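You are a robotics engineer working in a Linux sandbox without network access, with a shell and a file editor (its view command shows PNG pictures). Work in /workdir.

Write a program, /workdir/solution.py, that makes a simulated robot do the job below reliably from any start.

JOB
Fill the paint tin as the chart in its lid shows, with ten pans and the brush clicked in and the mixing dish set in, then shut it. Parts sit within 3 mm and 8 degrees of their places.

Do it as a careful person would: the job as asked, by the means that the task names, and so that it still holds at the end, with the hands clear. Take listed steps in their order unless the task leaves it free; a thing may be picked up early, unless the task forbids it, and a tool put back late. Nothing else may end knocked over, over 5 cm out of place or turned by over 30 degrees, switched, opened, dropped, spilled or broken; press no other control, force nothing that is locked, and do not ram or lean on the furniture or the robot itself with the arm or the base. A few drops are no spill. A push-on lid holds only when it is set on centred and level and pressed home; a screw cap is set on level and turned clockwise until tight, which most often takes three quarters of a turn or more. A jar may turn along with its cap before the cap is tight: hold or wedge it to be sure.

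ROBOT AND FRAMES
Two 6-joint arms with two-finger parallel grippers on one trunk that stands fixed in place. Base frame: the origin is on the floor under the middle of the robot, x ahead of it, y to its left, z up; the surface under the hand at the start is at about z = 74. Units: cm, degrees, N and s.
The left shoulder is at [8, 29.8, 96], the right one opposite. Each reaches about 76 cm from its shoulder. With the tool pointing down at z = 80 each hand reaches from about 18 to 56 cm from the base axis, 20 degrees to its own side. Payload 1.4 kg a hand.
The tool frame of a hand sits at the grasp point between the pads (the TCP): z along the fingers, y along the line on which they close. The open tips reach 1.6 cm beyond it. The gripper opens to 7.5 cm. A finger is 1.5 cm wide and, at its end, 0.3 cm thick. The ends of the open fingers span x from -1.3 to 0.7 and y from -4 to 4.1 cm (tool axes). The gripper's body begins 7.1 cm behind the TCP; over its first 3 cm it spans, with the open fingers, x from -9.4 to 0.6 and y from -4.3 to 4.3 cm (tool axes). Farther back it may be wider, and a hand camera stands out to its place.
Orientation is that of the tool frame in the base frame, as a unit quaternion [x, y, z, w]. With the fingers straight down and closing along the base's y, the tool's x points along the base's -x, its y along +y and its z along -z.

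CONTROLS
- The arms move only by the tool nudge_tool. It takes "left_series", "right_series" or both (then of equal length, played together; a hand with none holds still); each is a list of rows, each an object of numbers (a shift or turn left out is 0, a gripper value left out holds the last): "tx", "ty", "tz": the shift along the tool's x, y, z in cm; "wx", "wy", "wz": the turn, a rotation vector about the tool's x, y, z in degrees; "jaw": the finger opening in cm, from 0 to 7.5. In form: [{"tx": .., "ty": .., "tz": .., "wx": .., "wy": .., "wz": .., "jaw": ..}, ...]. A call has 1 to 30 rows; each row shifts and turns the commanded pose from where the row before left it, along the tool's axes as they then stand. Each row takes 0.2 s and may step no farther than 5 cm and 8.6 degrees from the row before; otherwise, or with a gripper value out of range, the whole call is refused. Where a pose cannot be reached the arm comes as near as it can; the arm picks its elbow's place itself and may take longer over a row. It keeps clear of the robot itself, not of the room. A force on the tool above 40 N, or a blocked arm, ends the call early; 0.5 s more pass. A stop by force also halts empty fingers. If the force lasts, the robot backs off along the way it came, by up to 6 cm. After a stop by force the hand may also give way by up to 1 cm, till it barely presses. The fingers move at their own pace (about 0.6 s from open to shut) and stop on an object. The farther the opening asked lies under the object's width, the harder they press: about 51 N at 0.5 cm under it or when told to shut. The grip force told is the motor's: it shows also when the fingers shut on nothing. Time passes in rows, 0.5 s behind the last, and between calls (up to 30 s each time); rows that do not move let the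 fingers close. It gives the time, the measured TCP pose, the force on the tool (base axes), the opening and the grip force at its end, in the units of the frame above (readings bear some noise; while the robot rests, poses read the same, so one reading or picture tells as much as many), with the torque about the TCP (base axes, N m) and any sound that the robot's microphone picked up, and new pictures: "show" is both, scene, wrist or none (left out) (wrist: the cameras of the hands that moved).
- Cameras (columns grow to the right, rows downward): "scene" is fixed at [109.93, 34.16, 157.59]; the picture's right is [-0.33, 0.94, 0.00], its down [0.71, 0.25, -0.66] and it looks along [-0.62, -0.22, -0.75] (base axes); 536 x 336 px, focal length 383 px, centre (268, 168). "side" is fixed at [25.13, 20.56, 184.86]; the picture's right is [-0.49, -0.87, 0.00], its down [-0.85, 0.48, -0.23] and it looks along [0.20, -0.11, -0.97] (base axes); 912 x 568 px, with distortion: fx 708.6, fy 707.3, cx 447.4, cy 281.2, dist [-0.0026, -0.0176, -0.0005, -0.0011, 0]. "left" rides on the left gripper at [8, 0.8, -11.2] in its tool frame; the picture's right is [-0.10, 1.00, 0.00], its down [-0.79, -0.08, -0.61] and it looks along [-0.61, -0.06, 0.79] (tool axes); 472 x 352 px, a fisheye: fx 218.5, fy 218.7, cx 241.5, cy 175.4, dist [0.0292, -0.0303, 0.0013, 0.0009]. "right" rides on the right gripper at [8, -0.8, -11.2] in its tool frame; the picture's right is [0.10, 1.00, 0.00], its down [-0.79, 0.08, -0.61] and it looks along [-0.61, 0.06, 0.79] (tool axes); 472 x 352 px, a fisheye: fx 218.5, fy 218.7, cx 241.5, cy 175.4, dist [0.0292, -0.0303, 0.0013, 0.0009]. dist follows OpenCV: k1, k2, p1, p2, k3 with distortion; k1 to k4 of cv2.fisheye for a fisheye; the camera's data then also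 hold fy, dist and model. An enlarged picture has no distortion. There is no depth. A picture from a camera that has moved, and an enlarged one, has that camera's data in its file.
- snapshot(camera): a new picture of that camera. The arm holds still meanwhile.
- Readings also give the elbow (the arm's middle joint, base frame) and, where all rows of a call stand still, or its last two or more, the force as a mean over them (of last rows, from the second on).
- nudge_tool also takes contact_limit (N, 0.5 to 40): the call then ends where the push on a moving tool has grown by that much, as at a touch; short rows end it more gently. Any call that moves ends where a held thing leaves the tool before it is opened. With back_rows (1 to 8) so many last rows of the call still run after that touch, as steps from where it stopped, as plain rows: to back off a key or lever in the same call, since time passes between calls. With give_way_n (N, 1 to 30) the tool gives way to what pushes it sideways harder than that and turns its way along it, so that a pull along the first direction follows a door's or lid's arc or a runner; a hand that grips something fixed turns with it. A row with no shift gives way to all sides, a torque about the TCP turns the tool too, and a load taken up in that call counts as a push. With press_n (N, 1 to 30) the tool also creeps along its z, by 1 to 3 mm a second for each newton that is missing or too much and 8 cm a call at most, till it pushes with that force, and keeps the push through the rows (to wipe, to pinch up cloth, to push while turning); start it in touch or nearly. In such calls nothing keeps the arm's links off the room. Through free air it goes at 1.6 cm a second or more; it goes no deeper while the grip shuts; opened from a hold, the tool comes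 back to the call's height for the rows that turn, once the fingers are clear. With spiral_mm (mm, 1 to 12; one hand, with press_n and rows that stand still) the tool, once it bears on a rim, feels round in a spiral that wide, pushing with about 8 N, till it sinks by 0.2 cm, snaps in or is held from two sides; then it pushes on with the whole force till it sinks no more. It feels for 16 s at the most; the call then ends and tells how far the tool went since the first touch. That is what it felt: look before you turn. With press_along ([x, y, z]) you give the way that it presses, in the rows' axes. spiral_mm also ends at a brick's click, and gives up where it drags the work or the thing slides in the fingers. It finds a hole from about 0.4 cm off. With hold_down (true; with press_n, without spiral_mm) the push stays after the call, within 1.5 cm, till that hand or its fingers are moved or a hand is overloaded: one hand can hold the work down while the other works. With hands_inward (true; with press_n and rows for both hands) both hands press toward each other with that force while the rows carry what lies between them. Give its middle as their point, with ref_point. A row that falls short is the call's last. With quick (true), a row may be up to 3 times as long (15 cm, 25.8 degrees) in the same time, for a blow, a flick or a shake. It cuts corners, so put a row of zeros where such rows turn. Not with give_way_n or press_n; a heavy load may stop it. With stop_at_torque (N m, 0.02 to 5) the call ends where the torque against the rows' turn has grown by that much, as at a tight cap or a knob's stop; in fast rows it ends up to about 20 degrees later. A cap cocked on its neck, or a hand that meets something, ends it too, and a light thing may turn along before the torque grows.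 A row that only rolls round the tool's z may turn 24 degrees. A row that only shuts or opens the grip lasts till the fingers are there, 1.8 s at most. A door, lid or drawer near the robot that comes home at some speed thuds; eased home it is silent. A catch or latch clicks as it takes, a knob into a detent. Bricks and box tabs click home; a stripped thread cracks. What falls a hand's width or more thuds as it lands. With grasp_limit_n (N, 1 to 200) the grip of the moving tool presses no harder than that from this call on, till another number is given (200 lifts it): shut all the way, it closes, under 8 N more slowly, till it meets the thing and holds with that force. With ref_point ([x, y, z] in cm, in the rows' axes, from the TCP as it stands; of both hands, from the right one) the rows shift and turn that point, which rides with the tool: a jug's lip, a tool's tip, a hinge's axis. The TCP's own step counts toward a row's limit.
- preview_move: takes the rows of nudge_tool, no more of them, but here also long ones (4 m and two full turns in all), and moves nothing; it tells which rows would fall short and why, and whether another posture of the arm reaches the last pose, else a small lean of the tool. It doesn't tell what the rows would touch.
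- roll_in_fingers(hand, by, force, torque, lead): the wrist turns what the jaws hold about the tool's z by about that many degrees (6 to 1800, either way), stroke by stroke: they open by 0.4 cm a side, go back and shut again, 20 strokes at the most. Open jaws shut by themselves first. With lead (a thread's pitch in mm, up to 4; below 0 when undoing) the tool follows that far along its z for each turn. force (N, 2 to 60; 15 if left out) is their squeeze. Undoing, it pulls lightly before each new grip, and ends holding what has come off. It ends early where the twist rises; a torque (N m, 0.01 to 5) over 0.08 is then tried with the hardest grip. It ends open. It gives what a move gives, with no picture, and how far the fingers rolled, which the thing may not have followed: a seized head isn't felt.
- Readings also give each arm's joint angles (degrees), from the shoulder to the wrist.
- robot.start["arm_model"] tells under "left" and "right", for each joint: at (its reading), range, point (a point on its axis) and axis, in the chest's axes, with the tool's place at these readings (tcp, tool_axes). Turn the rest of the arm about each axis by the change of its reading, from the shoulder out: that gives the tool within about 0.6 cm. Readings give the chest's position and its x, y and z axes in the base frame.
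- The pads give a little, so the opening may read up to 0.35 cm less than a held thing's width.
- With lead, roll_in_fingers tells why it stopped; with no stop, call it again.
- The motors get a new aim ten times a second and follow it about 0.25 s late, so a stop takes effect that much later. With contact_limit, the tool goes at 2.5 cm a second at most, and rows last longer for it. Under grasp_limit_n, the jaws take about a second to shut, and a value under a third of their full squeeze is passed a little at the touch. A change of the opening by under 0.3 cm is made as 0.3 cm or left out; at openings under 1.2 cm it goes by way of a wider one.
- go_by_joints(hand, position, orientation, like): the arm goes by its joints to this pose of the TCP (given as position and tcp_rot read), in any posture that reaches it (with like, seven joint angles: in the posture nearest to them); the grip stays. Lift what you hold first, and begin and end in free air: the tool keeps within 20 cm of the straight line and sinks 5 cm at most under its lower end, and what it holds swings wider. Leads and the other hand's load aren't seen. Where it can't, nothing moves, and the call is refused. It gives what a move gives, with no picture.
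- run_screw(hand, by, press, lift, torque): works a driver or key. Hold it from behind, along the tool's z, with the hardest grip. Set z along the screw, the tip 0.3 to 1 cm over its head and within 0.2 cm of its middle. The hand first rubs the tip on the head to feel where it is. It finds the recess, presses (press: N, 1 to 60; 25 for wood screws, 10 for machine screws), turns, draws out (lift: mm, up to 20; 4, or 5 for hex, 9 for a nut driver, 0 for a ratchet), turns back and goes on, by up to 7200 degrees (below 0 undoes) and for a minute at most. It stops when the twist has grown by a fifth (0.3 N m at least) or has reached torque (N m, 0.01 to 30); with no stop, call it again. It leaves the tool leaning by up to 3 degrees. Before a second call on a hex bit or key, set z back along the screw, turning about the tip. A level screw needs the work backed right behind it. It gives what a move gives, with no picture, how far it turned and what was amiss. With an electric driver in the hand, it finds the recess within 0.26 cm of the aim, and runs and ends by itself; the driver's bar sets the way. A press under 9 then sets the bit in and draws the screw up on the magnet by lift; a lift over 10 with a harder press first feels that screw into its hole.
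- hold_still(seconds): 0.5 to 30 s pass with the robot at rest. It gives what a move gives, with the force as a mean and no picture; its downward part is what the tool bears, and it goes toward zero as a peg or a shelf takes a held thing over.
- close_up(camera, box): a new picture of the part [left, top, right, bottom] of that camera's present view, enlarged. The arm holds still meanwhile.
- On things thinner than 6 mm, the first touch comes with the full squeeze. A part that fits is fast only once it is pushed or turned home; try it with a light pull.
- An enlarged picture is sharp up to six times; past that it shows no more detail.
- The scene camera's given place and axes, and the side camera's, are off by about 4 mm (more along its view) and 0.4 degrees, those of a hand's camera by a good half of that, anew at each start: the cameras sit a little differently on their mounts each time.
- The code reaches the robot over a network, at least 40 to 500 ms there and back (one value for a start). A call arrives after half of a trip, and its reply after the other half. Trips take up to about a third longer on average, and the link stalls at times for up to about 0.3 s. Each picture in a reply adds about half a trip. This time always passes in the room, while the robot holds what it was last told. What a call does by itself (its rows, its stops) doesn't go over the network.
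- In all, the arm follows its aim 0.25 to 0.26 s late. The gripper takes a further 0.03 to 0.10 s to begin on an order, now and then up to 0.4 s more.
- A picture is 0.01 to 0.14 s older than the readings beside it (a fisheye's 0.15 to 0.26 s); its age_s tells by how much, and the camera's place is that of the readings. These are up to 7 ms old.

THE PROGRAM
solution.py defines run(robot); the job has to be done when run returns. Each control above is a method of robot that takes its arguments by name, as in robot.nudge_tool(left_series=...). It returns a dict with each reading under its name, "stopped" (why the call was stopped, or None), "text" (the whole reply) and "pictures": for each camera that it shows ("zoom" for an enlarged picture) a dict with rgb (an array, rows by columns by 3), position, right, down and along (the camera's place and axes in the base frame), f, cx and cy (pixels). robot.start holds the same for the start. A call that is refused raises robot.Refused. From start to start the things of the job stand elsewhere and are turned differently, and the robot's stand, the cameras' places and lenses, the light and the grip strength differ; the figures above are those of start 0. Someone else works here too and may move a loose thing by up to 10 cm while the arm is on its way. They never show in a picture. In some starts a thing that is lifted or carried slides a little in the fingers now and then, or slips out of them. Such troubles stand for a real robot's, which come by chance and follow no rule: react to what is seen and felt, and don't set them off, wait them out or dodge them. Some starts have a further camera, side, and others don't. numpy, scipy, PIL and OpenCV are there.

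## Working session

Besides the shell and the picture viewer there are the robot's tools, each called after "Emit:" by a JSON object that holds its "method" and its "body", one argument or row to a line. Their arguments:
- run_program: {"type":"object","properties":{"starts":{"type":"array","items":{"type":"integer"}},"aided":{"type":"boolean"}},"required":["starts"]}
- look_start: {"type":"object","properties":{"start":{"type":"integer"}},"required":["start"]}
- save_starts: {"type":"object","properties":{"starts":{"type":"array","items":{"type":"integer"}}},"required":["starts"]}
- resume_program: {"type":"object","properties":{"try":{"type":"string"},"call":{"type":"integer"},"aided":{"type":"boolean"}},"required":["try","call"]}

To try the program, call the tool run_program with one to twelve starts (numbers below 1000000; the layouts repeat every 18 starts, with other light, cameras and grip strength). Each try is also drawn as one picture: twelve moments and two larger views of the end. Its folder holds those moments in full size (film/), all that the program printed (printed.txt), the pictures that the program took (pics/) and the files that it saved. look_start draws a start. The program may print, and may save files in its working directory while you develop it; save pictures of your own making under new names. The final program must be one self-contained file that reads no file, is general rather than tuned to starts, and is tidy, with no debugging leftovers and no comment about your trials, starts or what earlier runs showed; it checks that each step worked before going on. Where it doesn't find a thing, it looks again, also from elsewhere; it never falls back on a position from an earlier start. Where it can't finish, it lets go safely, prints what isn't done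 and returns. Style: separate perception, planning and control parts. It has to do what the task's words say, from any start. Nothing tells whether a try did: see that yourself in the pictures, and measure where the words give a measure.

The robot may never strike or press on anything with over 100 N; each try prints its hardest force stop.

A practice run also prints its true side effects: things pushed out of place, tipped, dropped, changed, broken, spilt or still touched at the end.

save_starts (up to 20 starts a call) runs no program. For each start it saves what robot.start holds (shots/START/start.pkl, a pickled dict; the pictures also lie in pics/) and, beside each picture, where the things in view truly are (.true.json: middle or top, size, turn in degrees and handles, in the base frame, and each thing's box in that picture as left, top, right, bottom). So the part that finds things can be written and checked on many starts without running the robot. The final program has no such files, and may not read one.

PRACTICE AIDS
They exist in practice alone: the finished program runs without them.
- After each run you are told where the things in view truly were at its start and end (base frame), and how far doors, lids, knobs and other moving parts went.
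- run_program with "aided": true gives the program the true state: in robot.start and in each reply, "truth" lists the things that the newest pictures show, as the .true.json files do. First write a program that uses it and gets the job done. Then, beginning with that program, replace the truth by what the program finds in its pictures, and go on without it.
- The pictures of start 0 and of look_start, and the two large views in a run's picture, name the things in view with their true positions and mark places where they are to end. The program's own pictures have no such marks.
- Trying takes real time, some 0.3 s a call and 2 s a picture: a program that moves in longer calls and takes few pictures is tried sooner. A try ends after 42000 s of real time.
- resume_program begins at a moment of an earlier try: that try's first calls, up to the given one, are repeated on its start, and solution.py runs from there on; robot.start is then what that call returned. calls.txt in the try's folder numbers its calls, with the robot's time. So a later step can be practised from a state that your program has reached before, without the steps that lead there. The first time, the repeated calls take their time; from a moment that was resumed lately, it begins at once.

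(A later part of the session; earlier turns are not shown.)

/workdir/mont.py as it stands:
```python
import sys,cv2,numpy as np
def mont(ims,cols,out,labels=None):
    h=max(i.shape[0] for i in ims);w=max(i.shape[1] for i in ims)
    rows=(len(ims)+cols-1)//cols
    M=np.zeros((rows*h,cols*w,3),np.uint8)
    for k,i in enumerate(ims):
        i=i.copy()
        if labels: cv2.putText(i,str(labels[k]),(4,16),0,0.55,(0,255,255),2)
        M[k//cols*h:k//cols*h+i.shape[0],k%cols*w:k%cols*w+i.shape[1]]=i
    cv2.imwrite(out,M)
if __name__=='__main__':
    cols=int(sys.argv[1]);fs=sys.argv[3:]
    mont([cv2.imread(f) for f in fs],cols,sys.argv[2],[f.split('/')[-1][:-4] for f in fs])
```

```bash
cd /workdir; cat src/h_kin.py src/m_arm.py src/n_hand.py src/x1.py build.py dev.py
```

```text
# =============================================================================
# Planning: the arm's kinematics
# =============================================================================

MOVING_JOINTS = [0, 1, 3, 4, 5, 6]
SQUARE_POSTURE = np.array([0.0, 0.0, 90.0, 90.0, 90.0, 0.0])
DOWN = np.diag([-1.0, 1.0, -1.0])
LEAST_BEND = 19.0


def hand_turn(yaw, tilt=0.0):
    """The tool pointing down, turned about the vertical, its tips swung away from its camera."""
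    return turn([0, 0, yaw]) @ turn([0, -tilt, 0]) @ DOWN


class Kinematics:
    """One arm's forward and inverse kinematics, from the model that the robot gives.

    The joints are: swivel, shoulder, elbow, wrist pitch, wrist yaw and roll.
    """

    def __init__(self, start, hand):
        model = start["arm_model"][hand]
        chest = pose(np.array(start["chest axes"]).T, start["chest position"])
        self.home = np.array(model["at"])[MOVING_JOINTS]
        self.low, self.high = np.array(model["range"])[MOVING_JOINTS].T
        self.points = apply(chest, np.array(model["point"])[MOVING_JOINTS])
        self.axes = unit(np.array(model["axis"])[MOVING_JOINTS] @ chest[:3, :3].T)
        u, _, vt = np.linalg.svd(np.array(model["tool_axes"]).T)
        self.tool = chest @ pose(u @ vt, model["tcp"])

        tool, points, axes = self.chain(SQUARE_POSTURE)
        self.shoulder = np.r_[points[0, :2], points[1, 2]]
        self.facing = heading(points[3] - points[0])
        ahead = turn([0, 0, self.facing])[:, 0]
        wrist = np.r_[points[5, :2], points[4, 2]]
        self.wrist = apply(inverse(tool), wrist)
        self.offset = (points[1] - points[0]) @ ahead
        self.links = [length(b - a) for a, b in zip(points[1:4], [*points[2:4], wrist])]
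        self.straight = 90.0 - angle_between(points[3] - points[2], UP)
        self.signs = np.sign([axes[0, 2], axes[4] @ ahead, axes[5] @ tool[:3, 2]])

    def chain(self, joints):
        """The tool's pose, and a point on and the direction of each joint's axis."""
        rotation, offset = np.eye(3), np.zeros(3)
        points, axes = np.empty((6, 3)), np.empty((6, 3))
        for i in range(6):
            points[i], axes[i] = rotation @ self.points[i] + offset, rotation @ self.axes[i]
            rotation = rotation @ turn(self.axes[i] * (joints[i] - self.home[i]))
            offset = points[i] - rotation @ self.points[i]
        return pose(rotation, offset) @ self.tool, points, axes

    def forward(self, joints):
        return self.chain(joints)[0]

    def jacobian(self, joints, point=None):
        """The shift of the TCP, or of a given point, per degree of each joint."""
        tool, points, axes = self.chain(joints)
        return np.radians(np.cross(axes, (tool[:3, 3] if point is None else point) - points)).T

    def solve(self, tools):
        """The joints, elbow up, for one pose or many; too far a pose gives a straight arm."""
        tools = np.asarray(tools)
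        wrist = tools[..., :3, :3] @ self.wrist + tools[..., :3, 3] - self.shoulder
        swivel = np.arctan2(wrist[..., 1], wrist[..., 0])

        def in_plane(v):
            c, s = np.cos(swivel), np.sin(swivel)
            return v[..., 0] * c + v[..., 1] * s, v[..., 1] * c - v[..., 0] * s, v[..., 2]

        out, side, up = in_plane(tools[..., :3, 2])
        pitch, yaw = np.arctan2(out, up) % (2 * np.pi), np.arcsin(np.clip(side, -1, 1))
        out, side, up = in_plane(tools[..., :3, 1])
        roll = np.arctan2(up * np.sin(pitch) - out * np.cos(pitch),
                          side * np.cos(yaw) - (out * np.sin(pitch) + up * np.cos(pitch)) * np.sin(yaw))
        upper, fore, hand = self.links
        out = np.hypot(wrist[..., 0], wrist[..., 1]) - self.offset - hand * np.sin(pitch)
        up = wrist[..., 2] - hand * np.cos(pitch)
        bend = np.arccos(np.clip((out ** 2 + up ** 2 - upper ** 2 - fore ** 2) / (2 * upper * fore), -1, 1))
        lift = np.arctan2(out, up) - np.arctan2(fore * np.sin(bend), upper + fore * np.cos(bend))
        swivel, lift, bend, pitch, yaw, roll = np.degrees([swivel, lift, bend, pitch, yaw, roll])
        elbow = bend + self.straight
        return np.stack([self.signs[0] * (swivel - self.facing), lift, elbow, pitch - lift - elbow,
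                         90.0 + self.signs[1] * yaw, self.signs[2] * roll], -1)

    def strain(self, tools):
        """A cost for poses near the arm's limits; infinite for those beyond them."""
        joints = self.solve(tools)
        margin = np.minimum(joints - self.low, self.high - joints).min(-1)
        elbow = joints[..., 2]
        cost = np.maximum(10.0 - margin, 0.0) / 4 + (np.maximum(42.0 - elbow, 0.0) / 12) ** 2
        return np.where((margin > 3.0) & (elbow > LEAST_BEND), cost, np.inf)
# =============================================================================
# Control: one arm
# =============================================================================

ROW_SHIFT, ROW_TURN, CALL_ROWS = 4.5, 8.0, 30

# Per joint: how far friction keeps it from its aim (degrees) and its stiffness (N cm a degree).
PLAY = np.array([0.4, 1.15, 0.65, 0.8, 0.8, 0.6])
STIFFNESS = np.array([140.0, 140.0, 140.0, 17.5, 17.5, 17.5])


def line_between(a, b, shift_step, turn_step=ROW_TURN):
    """Poses from a (left out) to b, on a straight line."""
    run, swing = b[:3, 3] - a[:3, 3], turn_vector(a[:3, :3].T @ b[:3, :3])
    count = max(1, int(np.ceil(max(length(run) / shift_step, length(swing) / turn_step))))
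    return [pose(a[:3, :3] @ turn(swing * t), a[:3, 3] + run * t)
            for t in np.arange(1, count + 1) / count]


class Arm:
    """Moves one arm through absolute poses and keeps its newest readings."""

    def __init__(self, robot, side):
        self.robot, self.side = robot, side
        self.kin = Kinematics(robot.start, side)
        self.sounds = []
        self._note(robot.start)
        self.command = self.tool.copy()
        self.rest = self.tool.copy()
        self.lag, self.landings = np.zeros(6), 0

    def _note(self, reply):
        side = self.side
        self.reply = reply
        self.tool = pose(Rotation.from_quat(reply[side + "_tcp_rot"]).as_matrix(), reply[side + "_position"])
        self.jaw = reply[side + "_grip_width"]
        self.force = np.array(reply[side + "_contact_force"])
        self.sounds += [line for line in reply.get("text", "").splitlines() if line.startswith("heard")]

    @property
    def joints(self):
        return self.kin.solve(self.tool)

    def heard(self, *words):
        """Whether one of these sounds was picked up since this was last asked."""
        sounds, self.sounds = " ".join(self.sounds), []
        return any(word in sounds for word in words)

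    def play(self, poses, jaw=None, **options):
        """Command the poses, a row each. False if the robot stopped early."""
        rows, last = [], self.command
        for target in poses:
            for m in line_between(last, target, ROW_SHIFT):
                row = dict(zip(("tx", "ty", "tz", "wx", "wy", "wz"), map(float, step_between(last, m))))
                rows.append(row if jaw is None else {**row, "jaw": float(jaw)})
                last = m
        for first in range(0, len(rows), CALL_ROWS):
            series = {self.side + "_series": rows[first:first + CALL_ROWS]}
            self._note(self.robot.nudge_tool(**series, **options))
            if self.reply["stopped"] or "out of reach" in self.reply["text"]:
                self.command = self.tool.copy()
                return False
        self.command = last
        return True

    def play_joints(self, path, **options):
        return self.play([self.kin.forward(joints) for joints in path], **options)

    def glide(self, target, step=3.5, **options):
        return self.play(line_between(self.command, target, step) + [target], **options)

    def grip(self, jaw, **options):
        return self.play([self.command], jaw=jaw, **options)

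    def travel(self, target, **options):
        """Go through free air to a pose: by the joints, but at evenly changing height."""
        start, end = self.kin.solve([self.command, target])
        run = length(target[:3, 3] - self.command[:3, 3])
        count = int(np.ceil(max(run / 3.2, np.abs(end - start).max() / 6.5, 1)))
        path = []
        for t in np.arange(1, count) / count:
            path.append(self.kin.forward(start + t * (end - start)))
            path[-1][2, 3] = self.command[2, 3] + t * (target[2, 3] - self.command[2, 3])
        arrived = self.play(path + [target] * 2, **options)
        self.resync()
        return arrived

    def resync(self):
        """Name the commanded pose outright, so that the rows' rounding does not add up."""
        self._note(self.robot.go_by_joints(
            hand=self.side, position=self.command[:3, 3].tolist(),
            orientation=Rotation.from_matrix(self.command[:3, :3]).as_quat().tolist(),
            like=np.insert(self.kin.solve(self.command), 2, 0.0).tolist()))
        self.landings = min(self.landings, 1)

    def land(self, target, rise, **options):
        """Come down onto a pose so that each joint arrives from one side, its friction made up for."""
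        goal, above = self.kin.solve([target, shift(z=rise) @ target])
        jacobian = self.kin.jacobian(goal)
        way = np.array([1.0, -1.0, -1.0, 1.0, -np.sign(jacobian[:, 0] @ jacobian[:, 4]) or 1.0, 1.0])
        lead = way * np.maximum((above - goal) * way, 2 * PLAY + [0.5, 1, 1, 1.5, 1.2, 1.5])
        lead[1] = above[1] - goal[1] - 2 * PLAY[1]
        end = goal - way * PLAY + self.lag
        haste = np.array([3, 1, 3, 1.5, 3, 3])
        path = [end + lead * [0, 1, 0, 0, 0, 0]] * 2 + [end + lead] * 3
        path += [end + lead * np.clip(1 - t * haste, 0, 1) for t in (1 / 3, 2 / 3, 1, 1)]
        arrived = self.play_joints(path, **options)
        return self.joints - goal

    def follow(self, poses, **options):
        """Go along a smooth path, each joint aimed ahead by as much as friction holds it back."""
        path = self.kin.solve([self.tool] + list(poses))
        ahead = PLAY * np.tanh(np.gradient(path, axis=0) / 0.15)
        return self.play_joints((path + ahead + self.lag)[1:], **options)
# =============================================================================
# Control: an arm with its camera and fingers
# =============================================================================


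class Hand(Arm):
    """An arm that also takes pictures, each placed where the arm's readings put its camera."""

    def __init__(self, robot, side):
        super().__init__(robot, side)
        self.lens = View(robot.start["pictures"][side])
        self.given_mount = self.mount = inverse(self.tool) @ self.lens.pose

    def _view(self, picture):
        view = View(picture)
        self.tool = view.pose @ inverse(self.given_mount)
        view.pose = self.tool @ self.mount
        cover_hand(view, self.tool, self.jaw, 0.12)
        return view

    def look(self):
        return self._view(self.robot.snapshot(camera=self.side)["pictures"][self.side])

    def zoom(self, point, half):
        """An enlarged picture of what lies within half (cm) of a point."""
        self.lens.pose = self.tool @ self.mount
        return self._view(close_up(self.robot, self.side, self.lens, point, half))

    def calibrate(self):
        """Find the camera's place on the hand from a picture of the fingers."""
        self.play([self.command] * 4, jaw=3.4, show="wrist")
        self.given_mount = self.mount = inverse(self.tool) @ View(self.reply["pictures"][self.side]).pose
        view = self.zoom(apply(self.tool, [0, 0, 0.5]), 3.6)
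        view.cover[:] = 0
        fit = fit_edges([(view, lambda eye, _: finger_edges(self.jaw, eye))], self.tool,
                        [0.3, 0.3, 0.3, 0.01, 0.01, 0.01], (0.35, 0.25, 0.15, 0.08, 0.05, 0.04))
        print('finger',fit.share,fit.count,step_between(self.tool,fit.pose),self.given_mount[:3,3],(inverse(fit.pose) @ view.pose)[:3,3])
        if fit.share > 0.6:
            self.mount = inverse(fit.pose) @ view.pose


def close_up(robot, camera, lens, point, half):
    """The enlarged picture of a square round a point, kept inside the camera's picture."""
    reach = np.clip(half * lens.focal[0] / length(point - lens.position), 8, lens.size.min() / 2 - 1)
    middle = np.clip(lens.project(point), reach, lens.size - reach)
    box = [int(round(v)) for v in (*(middle - reach), *(middle + reach))]
    return robot.close_up(camera=camera, box=box)["pictures"]["zoom"]
import pickle,time
np.set_printoptions(precision=2, suppress=True, linewidth=200)
LOG=[]
def dump(): pickle.dump(LOG,open('log.pkl','wb'))
def slim(r): return {k:v for k,v in r.items() if k not in('pictures','arm_model')}
def keep(tag,v,**k):
    d={a:b for a,b in v.__dict__.items() if a not in('rgb','whiteness','cover')}
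    LOG.append(dict(tag=tag,view=d,png=cv2.imencode('.png',v.rgb)[1],cover=cv2.imencode('.png',v.cover)[1],**k))
import glob,sys
s=''.join(open(f).read().rstrip('\n')+'\n\n\n' for f in sorted(glob.glob('/workdir/src/[a-w]_*.py')))
for f in sys.argv[1:]: s+=open(f).read()+'\n'
open('/workdir/solution.py','w').write(s.rstrip('\n')+'\n')
import sys,pickle,json,glob
for f in sorted(glob.glob('/workdir/src/[a-w]_*.py')): exec(compile(open(f).read(),f,'exec'))
from mont import mont
from truth import truth
np.set_printoptions(precision=3,suppress=True,linewidth=200)
def loadpic(f):
    d=json.load(open(f[:-4]+'.json')); d['rgb']=cv2.imread(f)[:,:,::-1].copy(); return d
def save(name,rgb): cv2.imwrite('/workdir/v/'+name+'.png',np.ascontiguousarray(rgb[:,:,::-1]))
def meas(r,h): return pose(Rotation.from_quat(r[h+'_tcp_rot']).as_matrix(),r[h+'_position'])
def draw(v,edges,S=2,im=None,col=(255,0,0),rad=16):
    if im is None: im=cv2.resize(v.rgb,None,fx=S,fy=S,interpolation=cv2.INTER_CUBIC)
    px=v.project(edges.points); ok=v.shows(px)&~v.covered(px)&(edges.rows[:,9]>0)
    for p in (px[ok]+.5)*S-.5: cv2.circle(im,tuple((p*16).astype(int)),rad,col,-1,cv2.LINE_AA,4)
    return im
def drawfit(v,model,f,**k): return draw(v,model(apply(inverse(f.pose),v.position),f.extra).placed(f.pose),**k)
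def plot(series,w=500,h=300,title=''):
    im=np.full((h,w,3),255,np.uint8)
    X=np.concatenate([s[0] for s in series]);Y=np.concatenate([s[1] for s in series])
    x0,x1,y0,y1=X.min(),X.max()+1e-9,Y.min(),Y.max()+1e-9
    f=lambda x,y:np.column_stack([50+(np.asarray(x)-x0)/(x1-x0)*(w-60),h-25-(np.asarray(y)-y0)/(y1-y0)*(h-45)]).astype(int)
    for t in np.linspace(0,1,5):
        p=f([x0+t*(x1-x0)],[y0+t*(y1-y0)])[0]
        cv2.line(im,(p[0],20),(p[0],h-25),(220,220,220));cv2.line(im,(50,p[1]),(w-10,p[1]),(220,220,220))
        cv2.putText(im,f'{x0+t*(x1-x0):.2f}',(p[0]-20,h-8),0,.4,(0,0,0));cv2.putText(im,f'{y0+t*(y1-y0):.2f}',(2,p[1]+4),0,.4,(0,0,0))
    for s,c in zip(series,[(200,0,0),(0,0,200),(0,150,0),(0,150,200),(150,0,150),(100,100,0)]*3):
        P=f(s[0],s[1]); cv2.polylines(im,[P],False,c,1,cv2.LINE_AA)
        for p in P: cv2.circle(im,tuple(p),2,c,-1)
    cv2.putText(im,title,(55,14),0,.5,(0,0,0))
    return im
MOUNT=np.array([[-0.097, -0.7872, -0.609, 7.9408], [0.9953, -0.0768, -0.0592, 0.7652], [-0.0002, -0.6118, 0.791, -11.153], [0.0, 0.0, 0.0, 1.0]])
_u,_,_vt=np.linalg.svd(MOUNT[:3,:3]);MOUNT[:3,:3]=_u@_vt
def tint(v,im):
    m=cv2.resize(v.cover,im.shape[1::-1],interpolation=cv2.INTER_NEAREST)>0
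    im=im.copy(); im[m]=(im[m]*.6+np.array([0,100,0])).astype(np.uint8); return im
def unkeep(l):
    rgb=cv2.imdecode(l['png'],1)
    v=View(dict(rgb=rgb,right=[1,0,0],down=[0,1,0],along=[0,0,1],position=[0,0,0],f=1,cx=0,cy=0)); v.__dict__.update(l['view']); v.cover=cv2.imdecode(l['cover'],0); return v
def runlog(n): return pickle.load(open(glob.glob(f'/workdir/runs/{n:03d}_*')[0]+'/log.pkl','rb'))
def survey_logs():
    for d in sorted(glob.glob('/workdir/runs/01[12]_*')):
        L=pickle.load(open(d+'/log.pkl','rb')); yield int(d.split('start')[1]),L[:-1],L[-1]['truth']
```

```bash
cd /workdir; cat e.py; echo ------; cat t18.py; echo -----; cat t12.py; echo ----; cat truth.py; ls runs; ls shots/0 shots/0/pics
```

```text
def run(robot):
    a=Hand(robot,'left'); b=Hand(robot,'right'); b.travel(pose(hand_turn(-40,0),[25,-48,100]))
    tr={t['name']:t for t in robot.start['truth']}
    t=tr['paint tin']; tin=pose(turn([0,0,t['yaw']]),np.array(t['centre'])-[0,0,.6])
    a.travel(pose(hand_turn(0,10),[30,30,90]),jaw=3.4); a.calibrate()
    def state(tag,show='wrist'):
        r=robot.nudge_tool(left_series=[{}],show=show); a._note(r); T={t['name']:t for t in r['truth']}
        print(tag,round(180-T.get('paint tin lid',{}).get('now',999),1),[T.get('paint tin',{}).get(k) for k in('centre','yaw','tilt')],a.jaw,r['left_gripper_force'],a.sounds)
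    def pinch(G,force):
        nonlocal tin
        a.travel(shift(z=6)@tin@G,jaw=2.4)
        f=find_tin(a.look(),tin,3); tin=f.pose@lid_frame(f.extra[0]); aim=shift(z=.3)@tin@G
        for k in range(10):
            dq=a.land(aim,2.5); a.lag-=dq/(k+1)
            f=find_tin(a.look(),tin,1); lid=f.pose@lid_frame(f.extra[0]); e=step_between(lid@G,a.tool); e[:3]=(lid@G)[:3,:3]@e[:3]
            if e[2]<.25 and f.share>.8 and length(e[:2])<.4: tin=lid; break
            if k==0: tin=lid; aim=shift(z=.2)@tin@G
        a.grip(0,grasp_limit_n=force); state('gripped')
    Gs=lambda al,rho:lid_frame(al)@shift(-8.75,11,.9)@spin(z=-90)@pose(hand_turn(0,rho))@shift(-.3,0,-1.35)
    for last in (84,92,98,104):
        rho=lambda al:np.interp(al,(0,last-10,last),(25,last-32,last-30))
        pinch(Gs(0,25),6)
        a.follow([tin@Gs(al,rho(al)) for al in np.linspace(0,last,30)[1:]]); print(a.reply['stopped'],step_between(tin@Gs(last,rho(last)),a.tool),a.lag); state(last,'both')
        a.grip(1.6); state('open'); robot.hold_still(seconds=2); state('later','both')
        if a.reply['truth'] and [t for t in a.reply['truth'] if t['name']=='paint tin lid'][0]['now']<170: break
------
from dev import *
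st=pickle.load(open('shots/3/start.pkl','rb'))
K={h:Kinematics(st,h) for h in('left','right')}
HP=np.array([[x,y,-7.1] for x in(-9.4,.6) for y in(-4.3,4.3)]+[[10,y,z] for y in(-3,3) for z in(-10,-14)]+[[13,0,-16.6]])
A=np.arange(0,151,5); R=np.arange(-45,81,5)
LF=np.array([lid_frame(a) for a in A]); RF=np.array([pose(hand_turn(0,r))@shift(-.3,0,-1.35) for r in R])
def reach(k,tin,F,rmax,rmin):
    L=LF[:,None]@F@RF[None]
    pts=np.einsum('abij,nj->abni',L[...,:3,:3],HP)+L[...,None,:3,3]
    ok=(pts[...,2].min(-1)>1.8)&np.isfinite(k.strain(tin@L))&(R<=rmax)&(R>=rmin); Q=k.solve(tin@L)
    live=ok[0]&(abs(R)<=35)
    if not live.any(): return -1
    near=abs(R[:,None]-R[None])<=10
    for i in range(1,len(A)):
        step=near&(abs(Q[i][:,None]-Q[i-1][None]).max(-1)<20)
        live=ok[i]&(step&live[None]).any(1)
        if not live.any(): return A[i-1]
    return A[-1]
def cands():
    for x in(-8.75,8.75):
        for y,a,b in((10,80,45),(12,78,42),(15,65,30)):
            yield f's{x:+.0f},{y}',shift(x,y,.9)@spin(z=-90),a,-35
            yield f'S{x:+.0f},{y}',shift(x,y,.9)@spin(z=90),40,-b
    for x,f in((0,0),(3,0),(0,180),(-3,180)): yield f'f{x},{f}',shift(x,17.55,.9)@spin(z=f),78,-40
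def best(tin): return sorted([(int(reach(k,tin,*c[1:])),h[0]+c[0]) for h,k in K.items() for c in cands()])[::-1]
if __name__=='__main__':
  for s in range(18):
    t=truth(s)['paint tin']; tin=pose(turn([0,0,t['yaw']]),np.array(t['centre'])-[0,0,.6])
    b=best(tin); out=f'{s:2d} {t["yaw"]:5.0f} {b[:3]}'
    if b[0][0]<120:
        out+=str(max((best(shift(4.5*np.cos(a),4.5*np.sin(a))@tin@spin(z=z))[0],z,round(a,1)) for z in(-25,25) for a in(2.4,3.14,3.9)))
    print(out)
-----
from dev import *
import time
miss=[];err={};wrong=[];items={'dish':[],'brush':[]}
t0=time.time()
short=lambda n:{'mixing':'dish','pocket':'brush'}.get(n.split()[0],n.split()[0])
for s,L,tr in survey_logs():
    T={short(k):t for k,t in tr.items() if 'pan' in k or 'dish' in k or 'pocket' in k}
    for l in L:
        if l['tag']=='zoom' and 'tin' not in l['name'].split():
            n=short(l['name'])
            if n not in T: continue
            v=unkeep(l); c=np.array(T[n]['centre']); ps=find_parts(v,np.r_[c[:2],75.3])
            for p in ps:
                t=T.get('white' if p.name=='blank' else p.name)
                if t is None or length(p.position-t['centre'])>4.5: wrong.append((s,p.name,round(p.share,2),p.position.round(1).tolist(),min(T,key=lambda k:length(p.position-T[k]['centre'])))); continue
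                k=p.name if p.name in('dish','brush','blank') else 'pan'
                if k in items: items[k].append((v,p.pose,p.share))
                err.setdefault(k,[]).append(np.r_[p.position-t['centre'],wrap(heading(p.pose[:3,int(k=='brush')])-t['yaw'],180*(1+(k=='brush'))),angle_between(p.pose[:3,2],UP)-t.get('tilt',0),p.share])
            box=apply(pose(turn([0,0,T[n]['yaw']+90*(n=='brush')]),c),box_corners(half_size(n)+.9))
            if not any(p.name==n or (n=='white' and p.name=='blank') for p in ps) and v.in_sight(box).all(): miss.append((s,n,v.rgb))
print(time.time()-t0,[m[:2] for m in miss],'\nWRONG',wrong)
for k,e in err.items(): print(k,len(e),'\n',np.percentile(e,[0,5,50,95,100],axis=0))
pickle.dump({k:[(dict(v.__dict__),T,s) for v,T,s in i] for k,i in items.items()},open('v/items.pkl','wb'))
mont([m[2][::2,::2,::-1] for m in miss],8,'v/m.png',[f'{m[0]} {m[1]}' for m in miss])
----
import json,glob
def truth(i):
    d={}
    for f in sorted(glob.glob(f'shots/{i}/pics/*.true.json')):
        for t in json.load(open(f))['things']:
            d[t['name']]=t
    return d
002_start0
003_start0
004_start0
005_start9
006_start9
007_start9
008_start9
009_start9
010_start9
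011_start18
011_start19
011_start20
011_start21
011_start22
011_start23
011_start24
011_start25
011_start26
012_start28
012_start29
012_start30
012_start31
012_start33
012_start34
012_start35
013_start9
014_start9
015_start17
016_start2
017_start2
018_start2
019_start2
020_start2
021_start2
022_start2
shots/0:
pics
start.pkl

shots/0/pics:
000_left.json
000_left.png
000_left.true.json
000_right.json
000_right.png
000_right.true.json
000_scene.json
000_scene.png
000_scene.true.json
000_side.json
000_side.png
000_side.true.json
```

View /workdir/start0/pics/000_side.png

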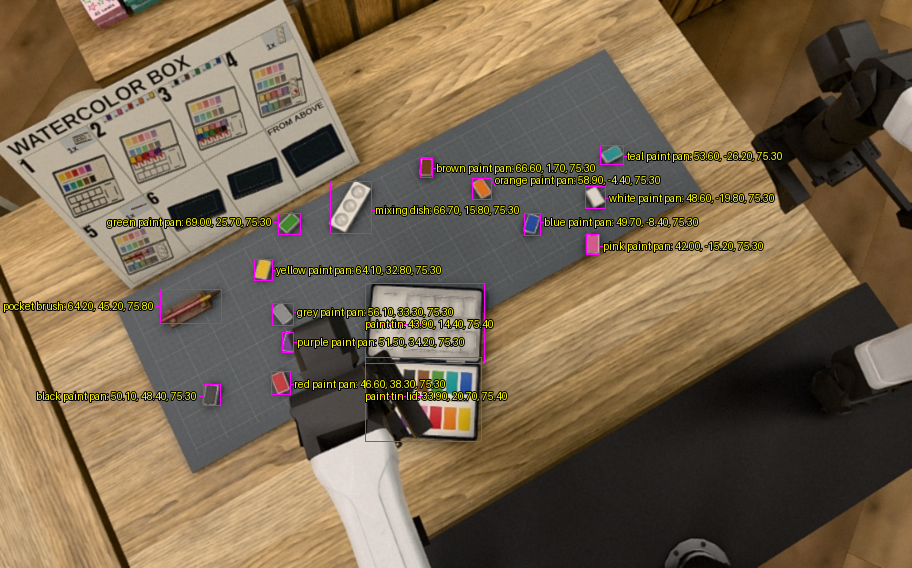

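View /workdir/start0/pics/000_scene.png

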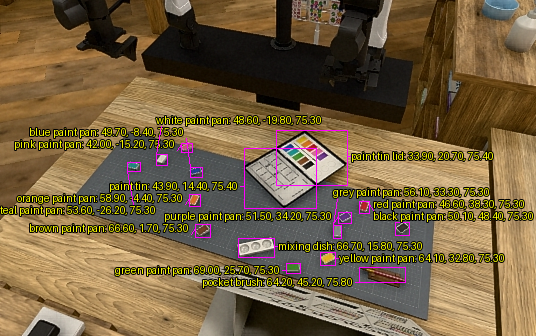

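```bash
cd /workdir; ls runs/010_start9 runs/015_start17 runs/022_start2; for r in 010_start9 013_start9 014_start9 015_start17; do echo == $r; head -c 2500 runs/$r/printed.txt; done; cat e_lid.py | head -50
```

```text
runs/010_start9:
calls.txt
film
film.png
pics
printed.txt
solution.py

runs/015_start17:
calls.txt
film
film.png
pics
printed.txt
solution.py

runs/022_start2:
calls.txt
film
film.png
pics
printed.txt
solution.py
== 010_start9
finger 0.7878787878787878 52 [ 0.   -0.17  0.11 -0.   -0.    0.  ] [  7.93   0.79 -11.14] [  7.92   0.96 -11.25]
pan [51.28 40.91 75.51] 1.0
land [ 0.07  0.07  0.42 -0.32 -0.29  0.12] err [ 0.02  0.21 -0.23 -0.07  0.4   0.23]
land [-0.21 -0.49  0.6  -0.    0.09 -0.26] err [-0.15  0.27  0.13  0.17  0.09 -0.03]
land [ 0.08 -0.09 -0.13 -0.1  -0.05  0.28] err [ 0.15 -0.13  0.13 -0.17 -0.31  0.21]
land [ 0.1   0.44 -0.62  0.53  0.15 -0.05] err [-0.01 -0.03 -0.09  0.22  0.31 -0.14]
land [-0.13  0.34 -0.79  0.44 -0.12 -0.16] err [ 0.19  0.04  0.05 -0.08  0.03 -0.05]
land [-0.03 -0.3  -0.11 -0.39  0.03  0.03] err [ 0.36 -0.04  0.28 -0.16 -0.78  0.11]
land [-0.05  0.07 -0.1   0.28  0.03  0.15] err [-0.07  0.05 -0.01  0.06  0.24  0.18]
land [ 0.08 -0.31  0.53 -0.44 -0.06  0.18] err [-0.05 -0.09  0.03 -0.14 -0.2   0.09]
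  held [-0.    0.01 -0.    0.19 -0.09  0.15] 0.98
H [ 0.02  0.01 -0.02  0.27  0.22  0.07]
tin 0.978021978021978 356 0.01688972940618648 [53.25  8.18 75.36]
[-0.03  0.5  -0.63  0.37 -0.05  0.19] [ 0.01 -0.    0.65 -0.26  0.08  0.2 ]
  held [-0.05 -0.   -0.   -0.17  2.47 -0.23] 0.98
hover rel [ 0.04  0.1   0.52 -0.37  0.21 -0.13] tin 0.99 [53.12  8.29 75.49] F [-3.   1.1  0.4] []
[-0.06 -0.91  0.83 -0.47 -0.14 -0.23] [ 0.01  0.08  1.2   0.44 -0.39 -0.16]
[ 0.03 -0.28  0.27 -0.33 -0.16  0.17] [ 0.11  0.03  0.91  0.17 -0.3   0.14]
[-0.01 -0.07  0.44 -0.36  0.01 -0.31] [-0.05 -0.03  0.67  0.05  0.01 -0.29]
[-0.12 -0.49  0.21 -0.33  0.1   0.02] [-0.02  0.25  1.12  0.58 -0.22  0.17]
[-0.02 -0.34  0.45 -0.35 -0.03  0.1 ] [-0.    0.02  0.89  0.17 -0.14  0.13]
[ 0.18 -0.1  -0.28 -0.09 -0.07  0.15] [ 0.27  0.12  1.01  0.35 -0.31 -0.01]
[ 0.01  0.53 -0.36  0.23 -0.12 -0.14] [ 0.   -0.09  0.52 -0.37  0.1  -0.17]
  held [-0.05 -0.   -0.   -0.16  2.44 -0.25] 0.98
hover rel [-0.05 -0.1   0.51 -0.44  0.04 -0.16] tin 1.0 [53.17  8.27 75.47] F [-3.7  1.8  1.7] []
[0, 0] [ 0.16 -0.4  -0.21  0.59  0.06  0.24]
in rel [-0.06  0.05  0.16  0.09  0.01  0.11] tin 1.0 [53.1   8.16 75.4 ] F [-5.   1.2  5.3] []
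[0, 0] [ 0.11 -0.54 -0.06  0.08 -0.03  0.07]
in rel [-0.04  0.04  0.17  0.29 -0.29 -0.21] tin 1.0 [53.18  8.   75.42] F [-0.4 -0.7  4.7] []
[0.15, 0] [ 0.18 -0.71 -0.18  0.08 -0.05  0.09]
in rel [ 0.42  0.22  0.4   0.65 -0.47  0.02] tin 0.99 [53.2   8.01 75.43] F [-1.   0.5  5.2] []
[-0.15, 0] [ 0.03 -0.79  0.07 -0.12  0.09  0.07]
in rel [-0.04  0.31  0.35  0.74 -0.48  0.19] tin 1.0 [53.19  8.01 75.41] F [-0.5 -0.4  6. ] []
[0, 0.15] [-0.06 -0.52 -0.08  0.36 -0.24 -0.02]
in== 013_start9
clock: 3.0
left_position: [30.03, 29.73, 89.95]
left_tcp_rot: [-0.002, 0.997, 0.0, 0.079]
left_contact_force: [3.5, -1.6, -0.9]
left_moment: [-0.03, 0.04, 0.09]
left_grip_width: 3.37
left_gripper_force: 0.1
left_joint angles: [0.6, -2.9, 0.0, 125.2, 48.7, 90.2, 0.8]
left_elbow: [6.71, 30.01, 122.39]
right_position: [30.3, -38.75, 95.72]
right_tcp_rot: [0.006, 1.0, 0.001, -0.009]
right_contact_force: [0.0, 0.6, -0.3]
right_moment: [-0.02, -0.04, 0.01]
right_grip_width: 7.51
right_gripper_force: 0.2
right_joint angles: [-17.0, 7.3, 0.0, 102.2, 71.5, 90.1, -16.2]
right_elbow: [11.09, -31.59, 122.2]
chest position: [-0.0, -0.01, 96.01]
chest axes: [[1.0, 0.0, 0.0], [0.0, 1.0, 0.0], [0.0, 0.0, 1.0]]
Traceback (most recent call last):
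  File "solution.py", line 1095, in run
    a.travel(pose(hand_turn(0,10),[30,30,90]),jaw=3.4); print(a.reply['text']); a.calibrate()
                                                                                ~~~~~~~~~~~^^
  File "solution.py", line 1063, in calibrate
    self.given_mount = self.mount = inverse(self.tool) @ View(self.reply["pictures"][self.hand]).pose
                                                                                     ^^^^^^^^^
AttributeError: 'Hand' object has no attribute 'hand'. Did you mean: 'land'?
== 014_start9
finger 0.8484848484848485 56 [ 0.01 -0.17  0.08 -0.   -0.    0.  ] [  7.95   0.76 -11.15] [  7.94   0.93 -11.23]
{'stopped': None, 'text': "left hand would fall short: row 1, 2, 3 (row 1: the arm would meet the robot's body; short by 24.4 cm and 0.0 degrees; no clear posture reaches the last pose from here)", 'left hand would fall short': "row 1, 2, 3 (row 1: the arm would meet the robot's body; short by 24.4 cm and 0.0 degrees; no clear posture reaches the last pose from here)", 'truth': [{'name': 'paint tin', 'centre': [52.9, 8.9, 75.4], 'size': [17.8, 11.8, 1.3], 'yaw': 91.0, 'tilt': 0, 'foot_top_z': [74.8, 76.1]}, {'name': 'mixing dish', 'centre': [39.7, 35.2, 75.3], 'size': [3.0, 8.4, 1.1], 'yaw': 6.0, 'tilt': 0, 'foot_top_z': [74.8, 75.9]}, {'name': 'yellow paint pan', 'centre': [64.1, 15.9, 75.3], 'size': [1.9, 3.0, 1.0], 'yaw': -16.0, 'tilt': 0, 'foot_top_z': [74.8, 75.8]}, {'name': 'orange paint pan', 'centre': [60.0, -9.3, 75.3], 'size': [1.9, 3.0, 1.0], 'yaw': 17.0, 'tilt': 0, 'foot_top_z': [74.8, 75.8]}, {'name': 'red paint pan', 'centre': [51.3, 40.2, 75.3], 'size': [1.9, 3.0, 1.0], 'yaw': -154.0, 'tilt': 0, 'foot_top_z': [74.8, 75.8]}, {'name': 'pink paint pan', 'centre': [42.1, -5.8, 75.3], 'size': [1.9,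 3.0, 1.0], 'yaw': 121.0, 'tilt': 0, 'foot_top_z': [74.8, 75.8]}, {'name': 'purple paint pan', 'centre': [53.2, 45.4, 75.3], 'size': [1.9, 3.0, 1.0], 'yaw': 10.0, 'tilt': 0, 'foot_top_z': [74.8, 75.8]}, {'name': 'blue paint pan', 'centre': [42.6, -20.1, 75.3], 'size': [1.9, 3.0, 1.0], 'yaw': -93.0, 'tilt': 0, 'foot_top_z': [74.8, 75.8]}, {'name': 'teal paint pan', 'centre': [59.7, -28.4, 75.3], 'size': [1.9, 3.0, 1.0], 'yaw': 67.0, 'tilt': 0, 'foot_top_z': [74.8, 75.8]}, {'name': 'green paint pan', 'centre': [58.3, 20.8, 75.3], 'size': [1.9, 3.0, 1.0], 'yaw': 96.0, 'tilt': 0, 'foot_top_z': [74.8, 75.8]}, {'name': 'brown paint pan', 'centre': [62.5, -22.9, 75.3], 'size': [1.9, 3.0, 1.0], 'yaw': 54.0, 'tilt': 0, 'foot_top_z': [74.8, 75.8]}, {'name': 'black paint pan', 'centre': [66.3, 32.8, 75.3], 'size': [1.9, 3.0, 1.0], 'yaw': -140.0, 'tilt': 0, 'foot_top_z': [74.8, 75.8]}, {'name': 'pocket brush', 'centre': [62.7, 41.8, 75.8], 'size': [10.4, 0.9, 0.9], 'yaw': -89.0, 'tilt': 0, 'foot_top_z': [75.4, 76.3]}, {'name': 'paint tin lid', 'centre': [41.1, 8.7, 75.4], 'moves': 'turns', 'axis': [0.01, -1.0, 0.0], 'pivot': [47.0, 8.8, 76.1], 'now': 180.0, 'shut_open': [0.0, 180.0]}, {'name': 'grey paint pan', 'centre': [54.8, 29.8, 75.3], 'size': [1.9,== 015_start17
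finger 0.803030303030303 53 [ 0.36 -0.03 -0.16  0.    0.   -0.  ] [  7.95   0.82 -11.15] [  7.59   0.85 -10.99]
inf (0, 0)
Traceback (most recent call last):
  File "solution.py", line 1106, in run
    a.travel(shift(z=5)@tin@G,jaw=3.0)
    ~~~~~~~~^^^^^^^^^^^^^^^^^^^^^^^^^^
  File "solution.py", line 1006, in travel
    self.resync()
    ~~~~~~~~~~~^^
  File "solution.py", line 1011, in resync
    self._note(self.robot.go_by_joints(
               ~~~~~~~~~~~~~~~~~~~~~~~^
Refused: it found no way there; nothing moved
def run(robot):
    a=Hand(robot,'left')
    tr={t['name']:t for t in robot.start['truth']}
    t=tr['paint tin']; tin=pose(turn([0,0,t['yaw']]),np.array(t['centre'])-[0,0,.6])
    a.travel(pose(hand_turn(0,10),[30,30,90]),jaw=3.4); a.calibrate()
    def state(tag,show='wrist'):
        r=robot.nudge_tool(left_series=[{}],show=show); a._note(r); T={t['name']:t for t in r['truth']}
        print(tag,round(180-T.get('paint tin lid',{}).get('now',999),1),[T.get('paint tin',{}).get(k) for k in('centre','yaw','tilt')],a.jaw,r['left_gripper_force'],a.sounds)
    def pinch(G,force):
        nonlocal tin
        a.travel(shift(z=6)@tin@G,jaw=2.4)
        f=find_tin(a.look(),tin,3); tin=f.pose@lid_frame(f.extra[0]); aim=shift(z=.3)@tin@G
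        for k in range(10):
            dq=a.land(aim,2.5); a.lag-=dq/(k+1)
            f=find_tin(a.look(),tin,1); lid=f.pose@lid_frame(f.extra[0]); e=step_between(lid@G,a.tool); e[:3]=(lid@G)[:3,:3]@e[:3]
            if e[2]<.25 and f.share>.8 and length(e[:2])<.4: tin=lid; break
            if k==0: tin=lid; aim=shift(z=.2)@tin@G
        a.grip(0,grasp_limit_n=force); state('gripped')
    for x,y,tl in ((5.8,0,0),(5.8,0,20),(5,12,0),(5,12,20)):
        G=shift(x,y,.2)@pose(hand_turn(0,tl))@shift(z=-1.6)
        if a.kin.strain(tin@G)>9: print('no'); continue
        a.travel(shift(z=6)@tin@G,jaw=1.5); tin=find_tin(a.look(),tin,3).pose
        a.land(shift(z=-.5)@tin@G,3); f=find_tin(a.look(),tin,1); F=f.pose@lid_frame(f.extra[0]*(y>6))
        print('touch',x,y,tl,f.share,apply(inverse(F)@a.tool,[[0,0,1.6],[.6,0,1.6],[-.6,0,1.6]])[:,2])
        a.glide(shift(z=6)@a.command)
    Gs=lambda al,rho:lid_frame(al)@shift(-8.75,11,.9)@spin(z=-90)@pose(hand_turn(0,rho))@shift(-.3,0,-1.35)
    for last in (84,92,98,104):
        rho=lambda al:np.interp(al,(0,last-10,last),(25,last-32,last-30))
        pinch(Gs(0,25),6)
        a.follow([tin@Gs(al,rho(al)) for al in np.linspace(0,last,30)[1:]]); print(a.reply['stopped'],step_between(tin@Gs(last,rho(last)),a.tool),a.lag); state(last,'both')
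        a.grip(1.6); state('open'); robot.hold_still(seconds=2); state('later','both')
        if a.reply['truth'] and [t for t in a.reply['truth'] if t['name']=='paint tin lid'][0]['now']<170: break
```

```bash
cd /workdir; python3 -c "
from dev import *
st=pickle.load(open('shots/0/start.pkl','rb'))
print([k for k in st]); print(st['arm_model']['left'])
for s in range(18):
    st=pickle.load(open(f'shots/{s}/start.pkl','rb')); print(s,list(st['pictures']),st['left_position'],st['right_position'],st['chest position'])
print(json.load(open('shots/0/pics/000_side.true.json')))
" | cut -c1-2500
```

```text
['stopped', 'text', 'clock', 'left_position', 'left_tcp_rot', 'left_contact_force', 'left_moment', 'left_grip_width', 'left_gripper_force', 'left_joint angles', 'left_elbow', 'right_position', 'right_tcp_rot', 'right_contact_force', 'right_moment', 'right_grip_width', 'right_gripper_force', 'right_joint angles', 'right_elbow', 'chest position', 'chest axes', 'pictures', 'arm_model']
{'at': [5.89, 0.13, 0.0, 101.29, 78.61, 90.09, 5.59], 'range': [[-148.0, 173.0], [-88.0, 118.0], [0.0, 0.0], [2.0, 175.0], [-88.0, 88.0], [2.0, 178.0], [-118.0, 118.0]], 'point': [[6.0, 30.0, -4.09], [7.99, 29.79, 0.0], [7.99, 29.79, 0.0], [8.05, 29.79, 26.4], [33.12, 27.2, 27.43], [37.04, 26.8, 20.03], [33.11, 27.21, 16.5]], 'axis': [[0.0, 0.0, -1.0], [0.1026, 0.9947, 0.0], [0.0, 0.0, 0.0], [0.1026, 0.9947, 0.0], [0.1026, 0.9947, 0.0], [0.9947, -0.1026, -0.0006], [0.0004, -0.0017, 1.0]], 'slides': [False, False, False, False, False, False, False], 'tcp': [28.71, 27.26, 3.4], 'tool_axes': [[-1.0, 0.0052, 0.0004], [0.0052, 1.0, 0.0017], [-0.0004, 0.0017, -1.0]]}
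0 ['scene', 'right', 'left', 'side'] [28.69, 27.27, 99.42] [30.63, -37.82, 95.66] [0.02, 0.0, 95.98]
1 ['scene', 'right', 'left', 'side'] [25.33, 30.23, 102.67] [26.88, 3.56, 96.26] [-0.0, -0.01, 95.99]
2 ['scene', 'right', 'left', 'side'] [28.91, 27.05, 101.39] [26.52, -6.61, 100.1] [0.0, 0.01, 95.98]
3 ['scene', 'right', 'left', 'side'] [29.28, 36.49, 96.14] [31.01, -36.87, 96.02] [-0.0, -0.0, 96.0]
4 ['scene', 'right', 'left', 'side'] [30.17, 35.87, 100.24] [30.68, -37.74, 95.86] [-0.02, 0.01, 96.03]
5 ['scene', 'right', 'left', 'side'] [33.77, 40.14, 96.19] [31.14, -36.39, 95.55] [0.01, 0.01, 96.01]
6 ['scene', 'right', 'left', 'side'] [26.16, 29.51, 102.02] [27.02, 1.0, 96.24] [0.0, 0.01, 95.99]
7 ['scene', 'right', 'left', 'side'] [32.04, 23.3, 99.56] [26.65, -3.86, 96.23] [-0.01, -0.0, 96.01]
8 ['scene', 'right', 'left', 'side'] [35.79, 32.0, 96.18] [30.39, -38.45, 95.67] [-0.01, 0.02, 96.0]
9 ['scene', 'right', 'left', 'side'] [30.16, 25.55, 99.21] [30.32, -38.75, 95.72] [-0.0, -0.01, 96.01]
10 ['scene', 'right', 'left', 'side'] [30.36, 36.86, 103.14] [31.13, -36.3, 95.81] [-0.01, 0.02, 96.0]
11 ['scene', 'right', 'left', 'side'] [28.43, 17.71, 99.97] [28.5, -42.67, 95.84] [-0.0, 0.02, 96.01]
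12 ['scene', 'right', 'left', 'side'] [31.68, 32.61, 96.24] [31.03, -36.45, 98.07] [-0.01, -0.01, 96.0]
13 ['scene', 'right', 'left', 'side'] [19.39, 52.49, 100.88] [30.47, -38.13, 95.65] [-0.01, 0.03, 96.01]
14 ['scene', 'right', 'left', 'side'] [28.21, 27.66, 96.14] [30.63, -38.34, 95.84] [-0.02, 0.01, 96.0]
15 ['scene', 'right', 'left', 'side'] [20.2, 52.16, 100.43] [30.07, -39.11, 95.45] [0.0, -0.0, 96.0]
16 ['scene', 'right', 'left', 'side'] [33.29, 30.14, 100.59] [29.7, -40.41, 95.66] [0.01, 0.0, 96.0]
17 ['scene', 'right', 'left', 'side'] [28.85, 27.17, 102.19] [31.03, -36.76, 95.57] [0.03, 0.01, 96.0]
{'time_s': 0.0, 'things': [{'name': 'paint tin', 'centre': [43.9, 14.4, 75.4], 'size': [17.8, 11.8, 1.3], 'yaw': 58.0, 'tilt': 0, 'foot_top_z': [74.8, 76.1], 'box': [365, 283, 484, 363]}, {'name': 'mixing dish', 'centre': [66.7, 15.8, 75.3], 'size': [3.0, 8.4, 1.1], 'yaw': 33.0, 'tilt': 0, 'foot_top_z': [74.8, 75.9], 'box': [330, 181, 371, 233]}, {'name': 'yellow paint pan', 'centre': [64.1, 32.8, 75.3], 'size': [1.9, 3.0, 1.0], 'yaw': -132.0, 'tilt': 0, 'foot_top_z': [74.8, 75.8], 'box': [254, 259, 272, 280]}, {'name': 'orange paint pan', 'centre': [58.9, -4.4, 75.3], 'size': [1.9, 3.0, 1.0], 'yaw': -87.0, 'tilt': 0, 'foot_top_z': [74.8, 75.8], 'box': [472, 178, 491, 199]}, {'name': 'red paint pan', 'centre': [46.6, 38.3, 75.3], 'size': [1.9, 3.0, 1.0], 'yaw': 85.0, 'tilt': 0, 'foot_top_z': [74.8, 75.8], 'box': [271, 371, 290, 394]}, {'name': 'pink paint pan', 'centre': [42.0, -15.2, 75.3], 'size': [1.9, 3.0, 1.0], 'yaw': -122.0, 'tilt': 0, 'foot_top_z': [74.8, 75.8], 'box': [586, 234, 599, 254]}, {'name': 'purple paint pan', 'centre': [51.5, 34.2, 75.3], 'size': [1.9, 3.0, 1.0], 'yaw': 50.0, 'tilt': 0, 'foot_top_z': [74.8, 75.8], 'box': [282, 332, 293, 352]}, {'name':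 'blue paint pan', 'centre': [49.7, -8.4, 75.3], 'size': [1.9, 3.0, 1.0], 'yaw': 43.0, 'tilt': 0, 'foot_top_z': [74.8, 75.8], 'box': [524, 213, 540, 235]}, {'name': 'teal paint pan', 'centre': [53.6, -26.2, 75.3], 'size': [1.9, 3.0, 1.0], 'yaw': 0.0, 'tilt': 0, 'foot_top_z': [74.8, 75.8], 'box': [600, 145, 623, 164]}, {'name': 'green paint pan', 'centre': [69.0, 25.7, 75.3], 'size': [1.9, 3.0, 1.0], 'yaw': -161.0, 'tilt': 0, 'foot_top_z': [74.8, 75.8], 'box': [278, 213, 300, 234]}, {'name': 'brown paint pan', 'centre': [66.6, 1.7, 75.3], 'size': [1.9, 3.0, 1.0], 'yaw': -122.0, 'tilt': 0, 'foot_top_z': [74.8, 75.8], 'box': [420, 158, 432, 177]}, {'name': 'black paint pan', 'centre': [50.1, 48.4, 75.3], 'size': [1.9, 3.0, 1.0], 'yaw': 55.0, 'tilt': 0, 'foot_top_z': [74.8, 75.8], 'box': [203, 384, 220, 405]}, {'name': 'pocket brush', 'centre': [64.2, 45.2, 75.8], 'size': [10.4, 0.9, 0.9], 'yaw': -90.0, 'tilt': 0, 'foot_top_z': [75.4, 76.3], 'box': [160, 289, 221, 323]}, {'name': 'paint tin lid', 'centre': [33.9, 20.7, 75.4], 'moves': 'turns', 'axis': [-0.53, -0.85, 0.0], 'pivot': [38.9, 17.6, 76.1], 'now': 180.0, 'shut_open': [0.0, 180.0], 'box': [365, 357, 481, 441]}, {'name': 'white paint pan', 'centre': [48.6, -19.8, 75.3], 'size': [1.9, 3.0, 1.0], 'yaw': -91.0, 'tilt': 0, 'foot_top_z': [74.
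```

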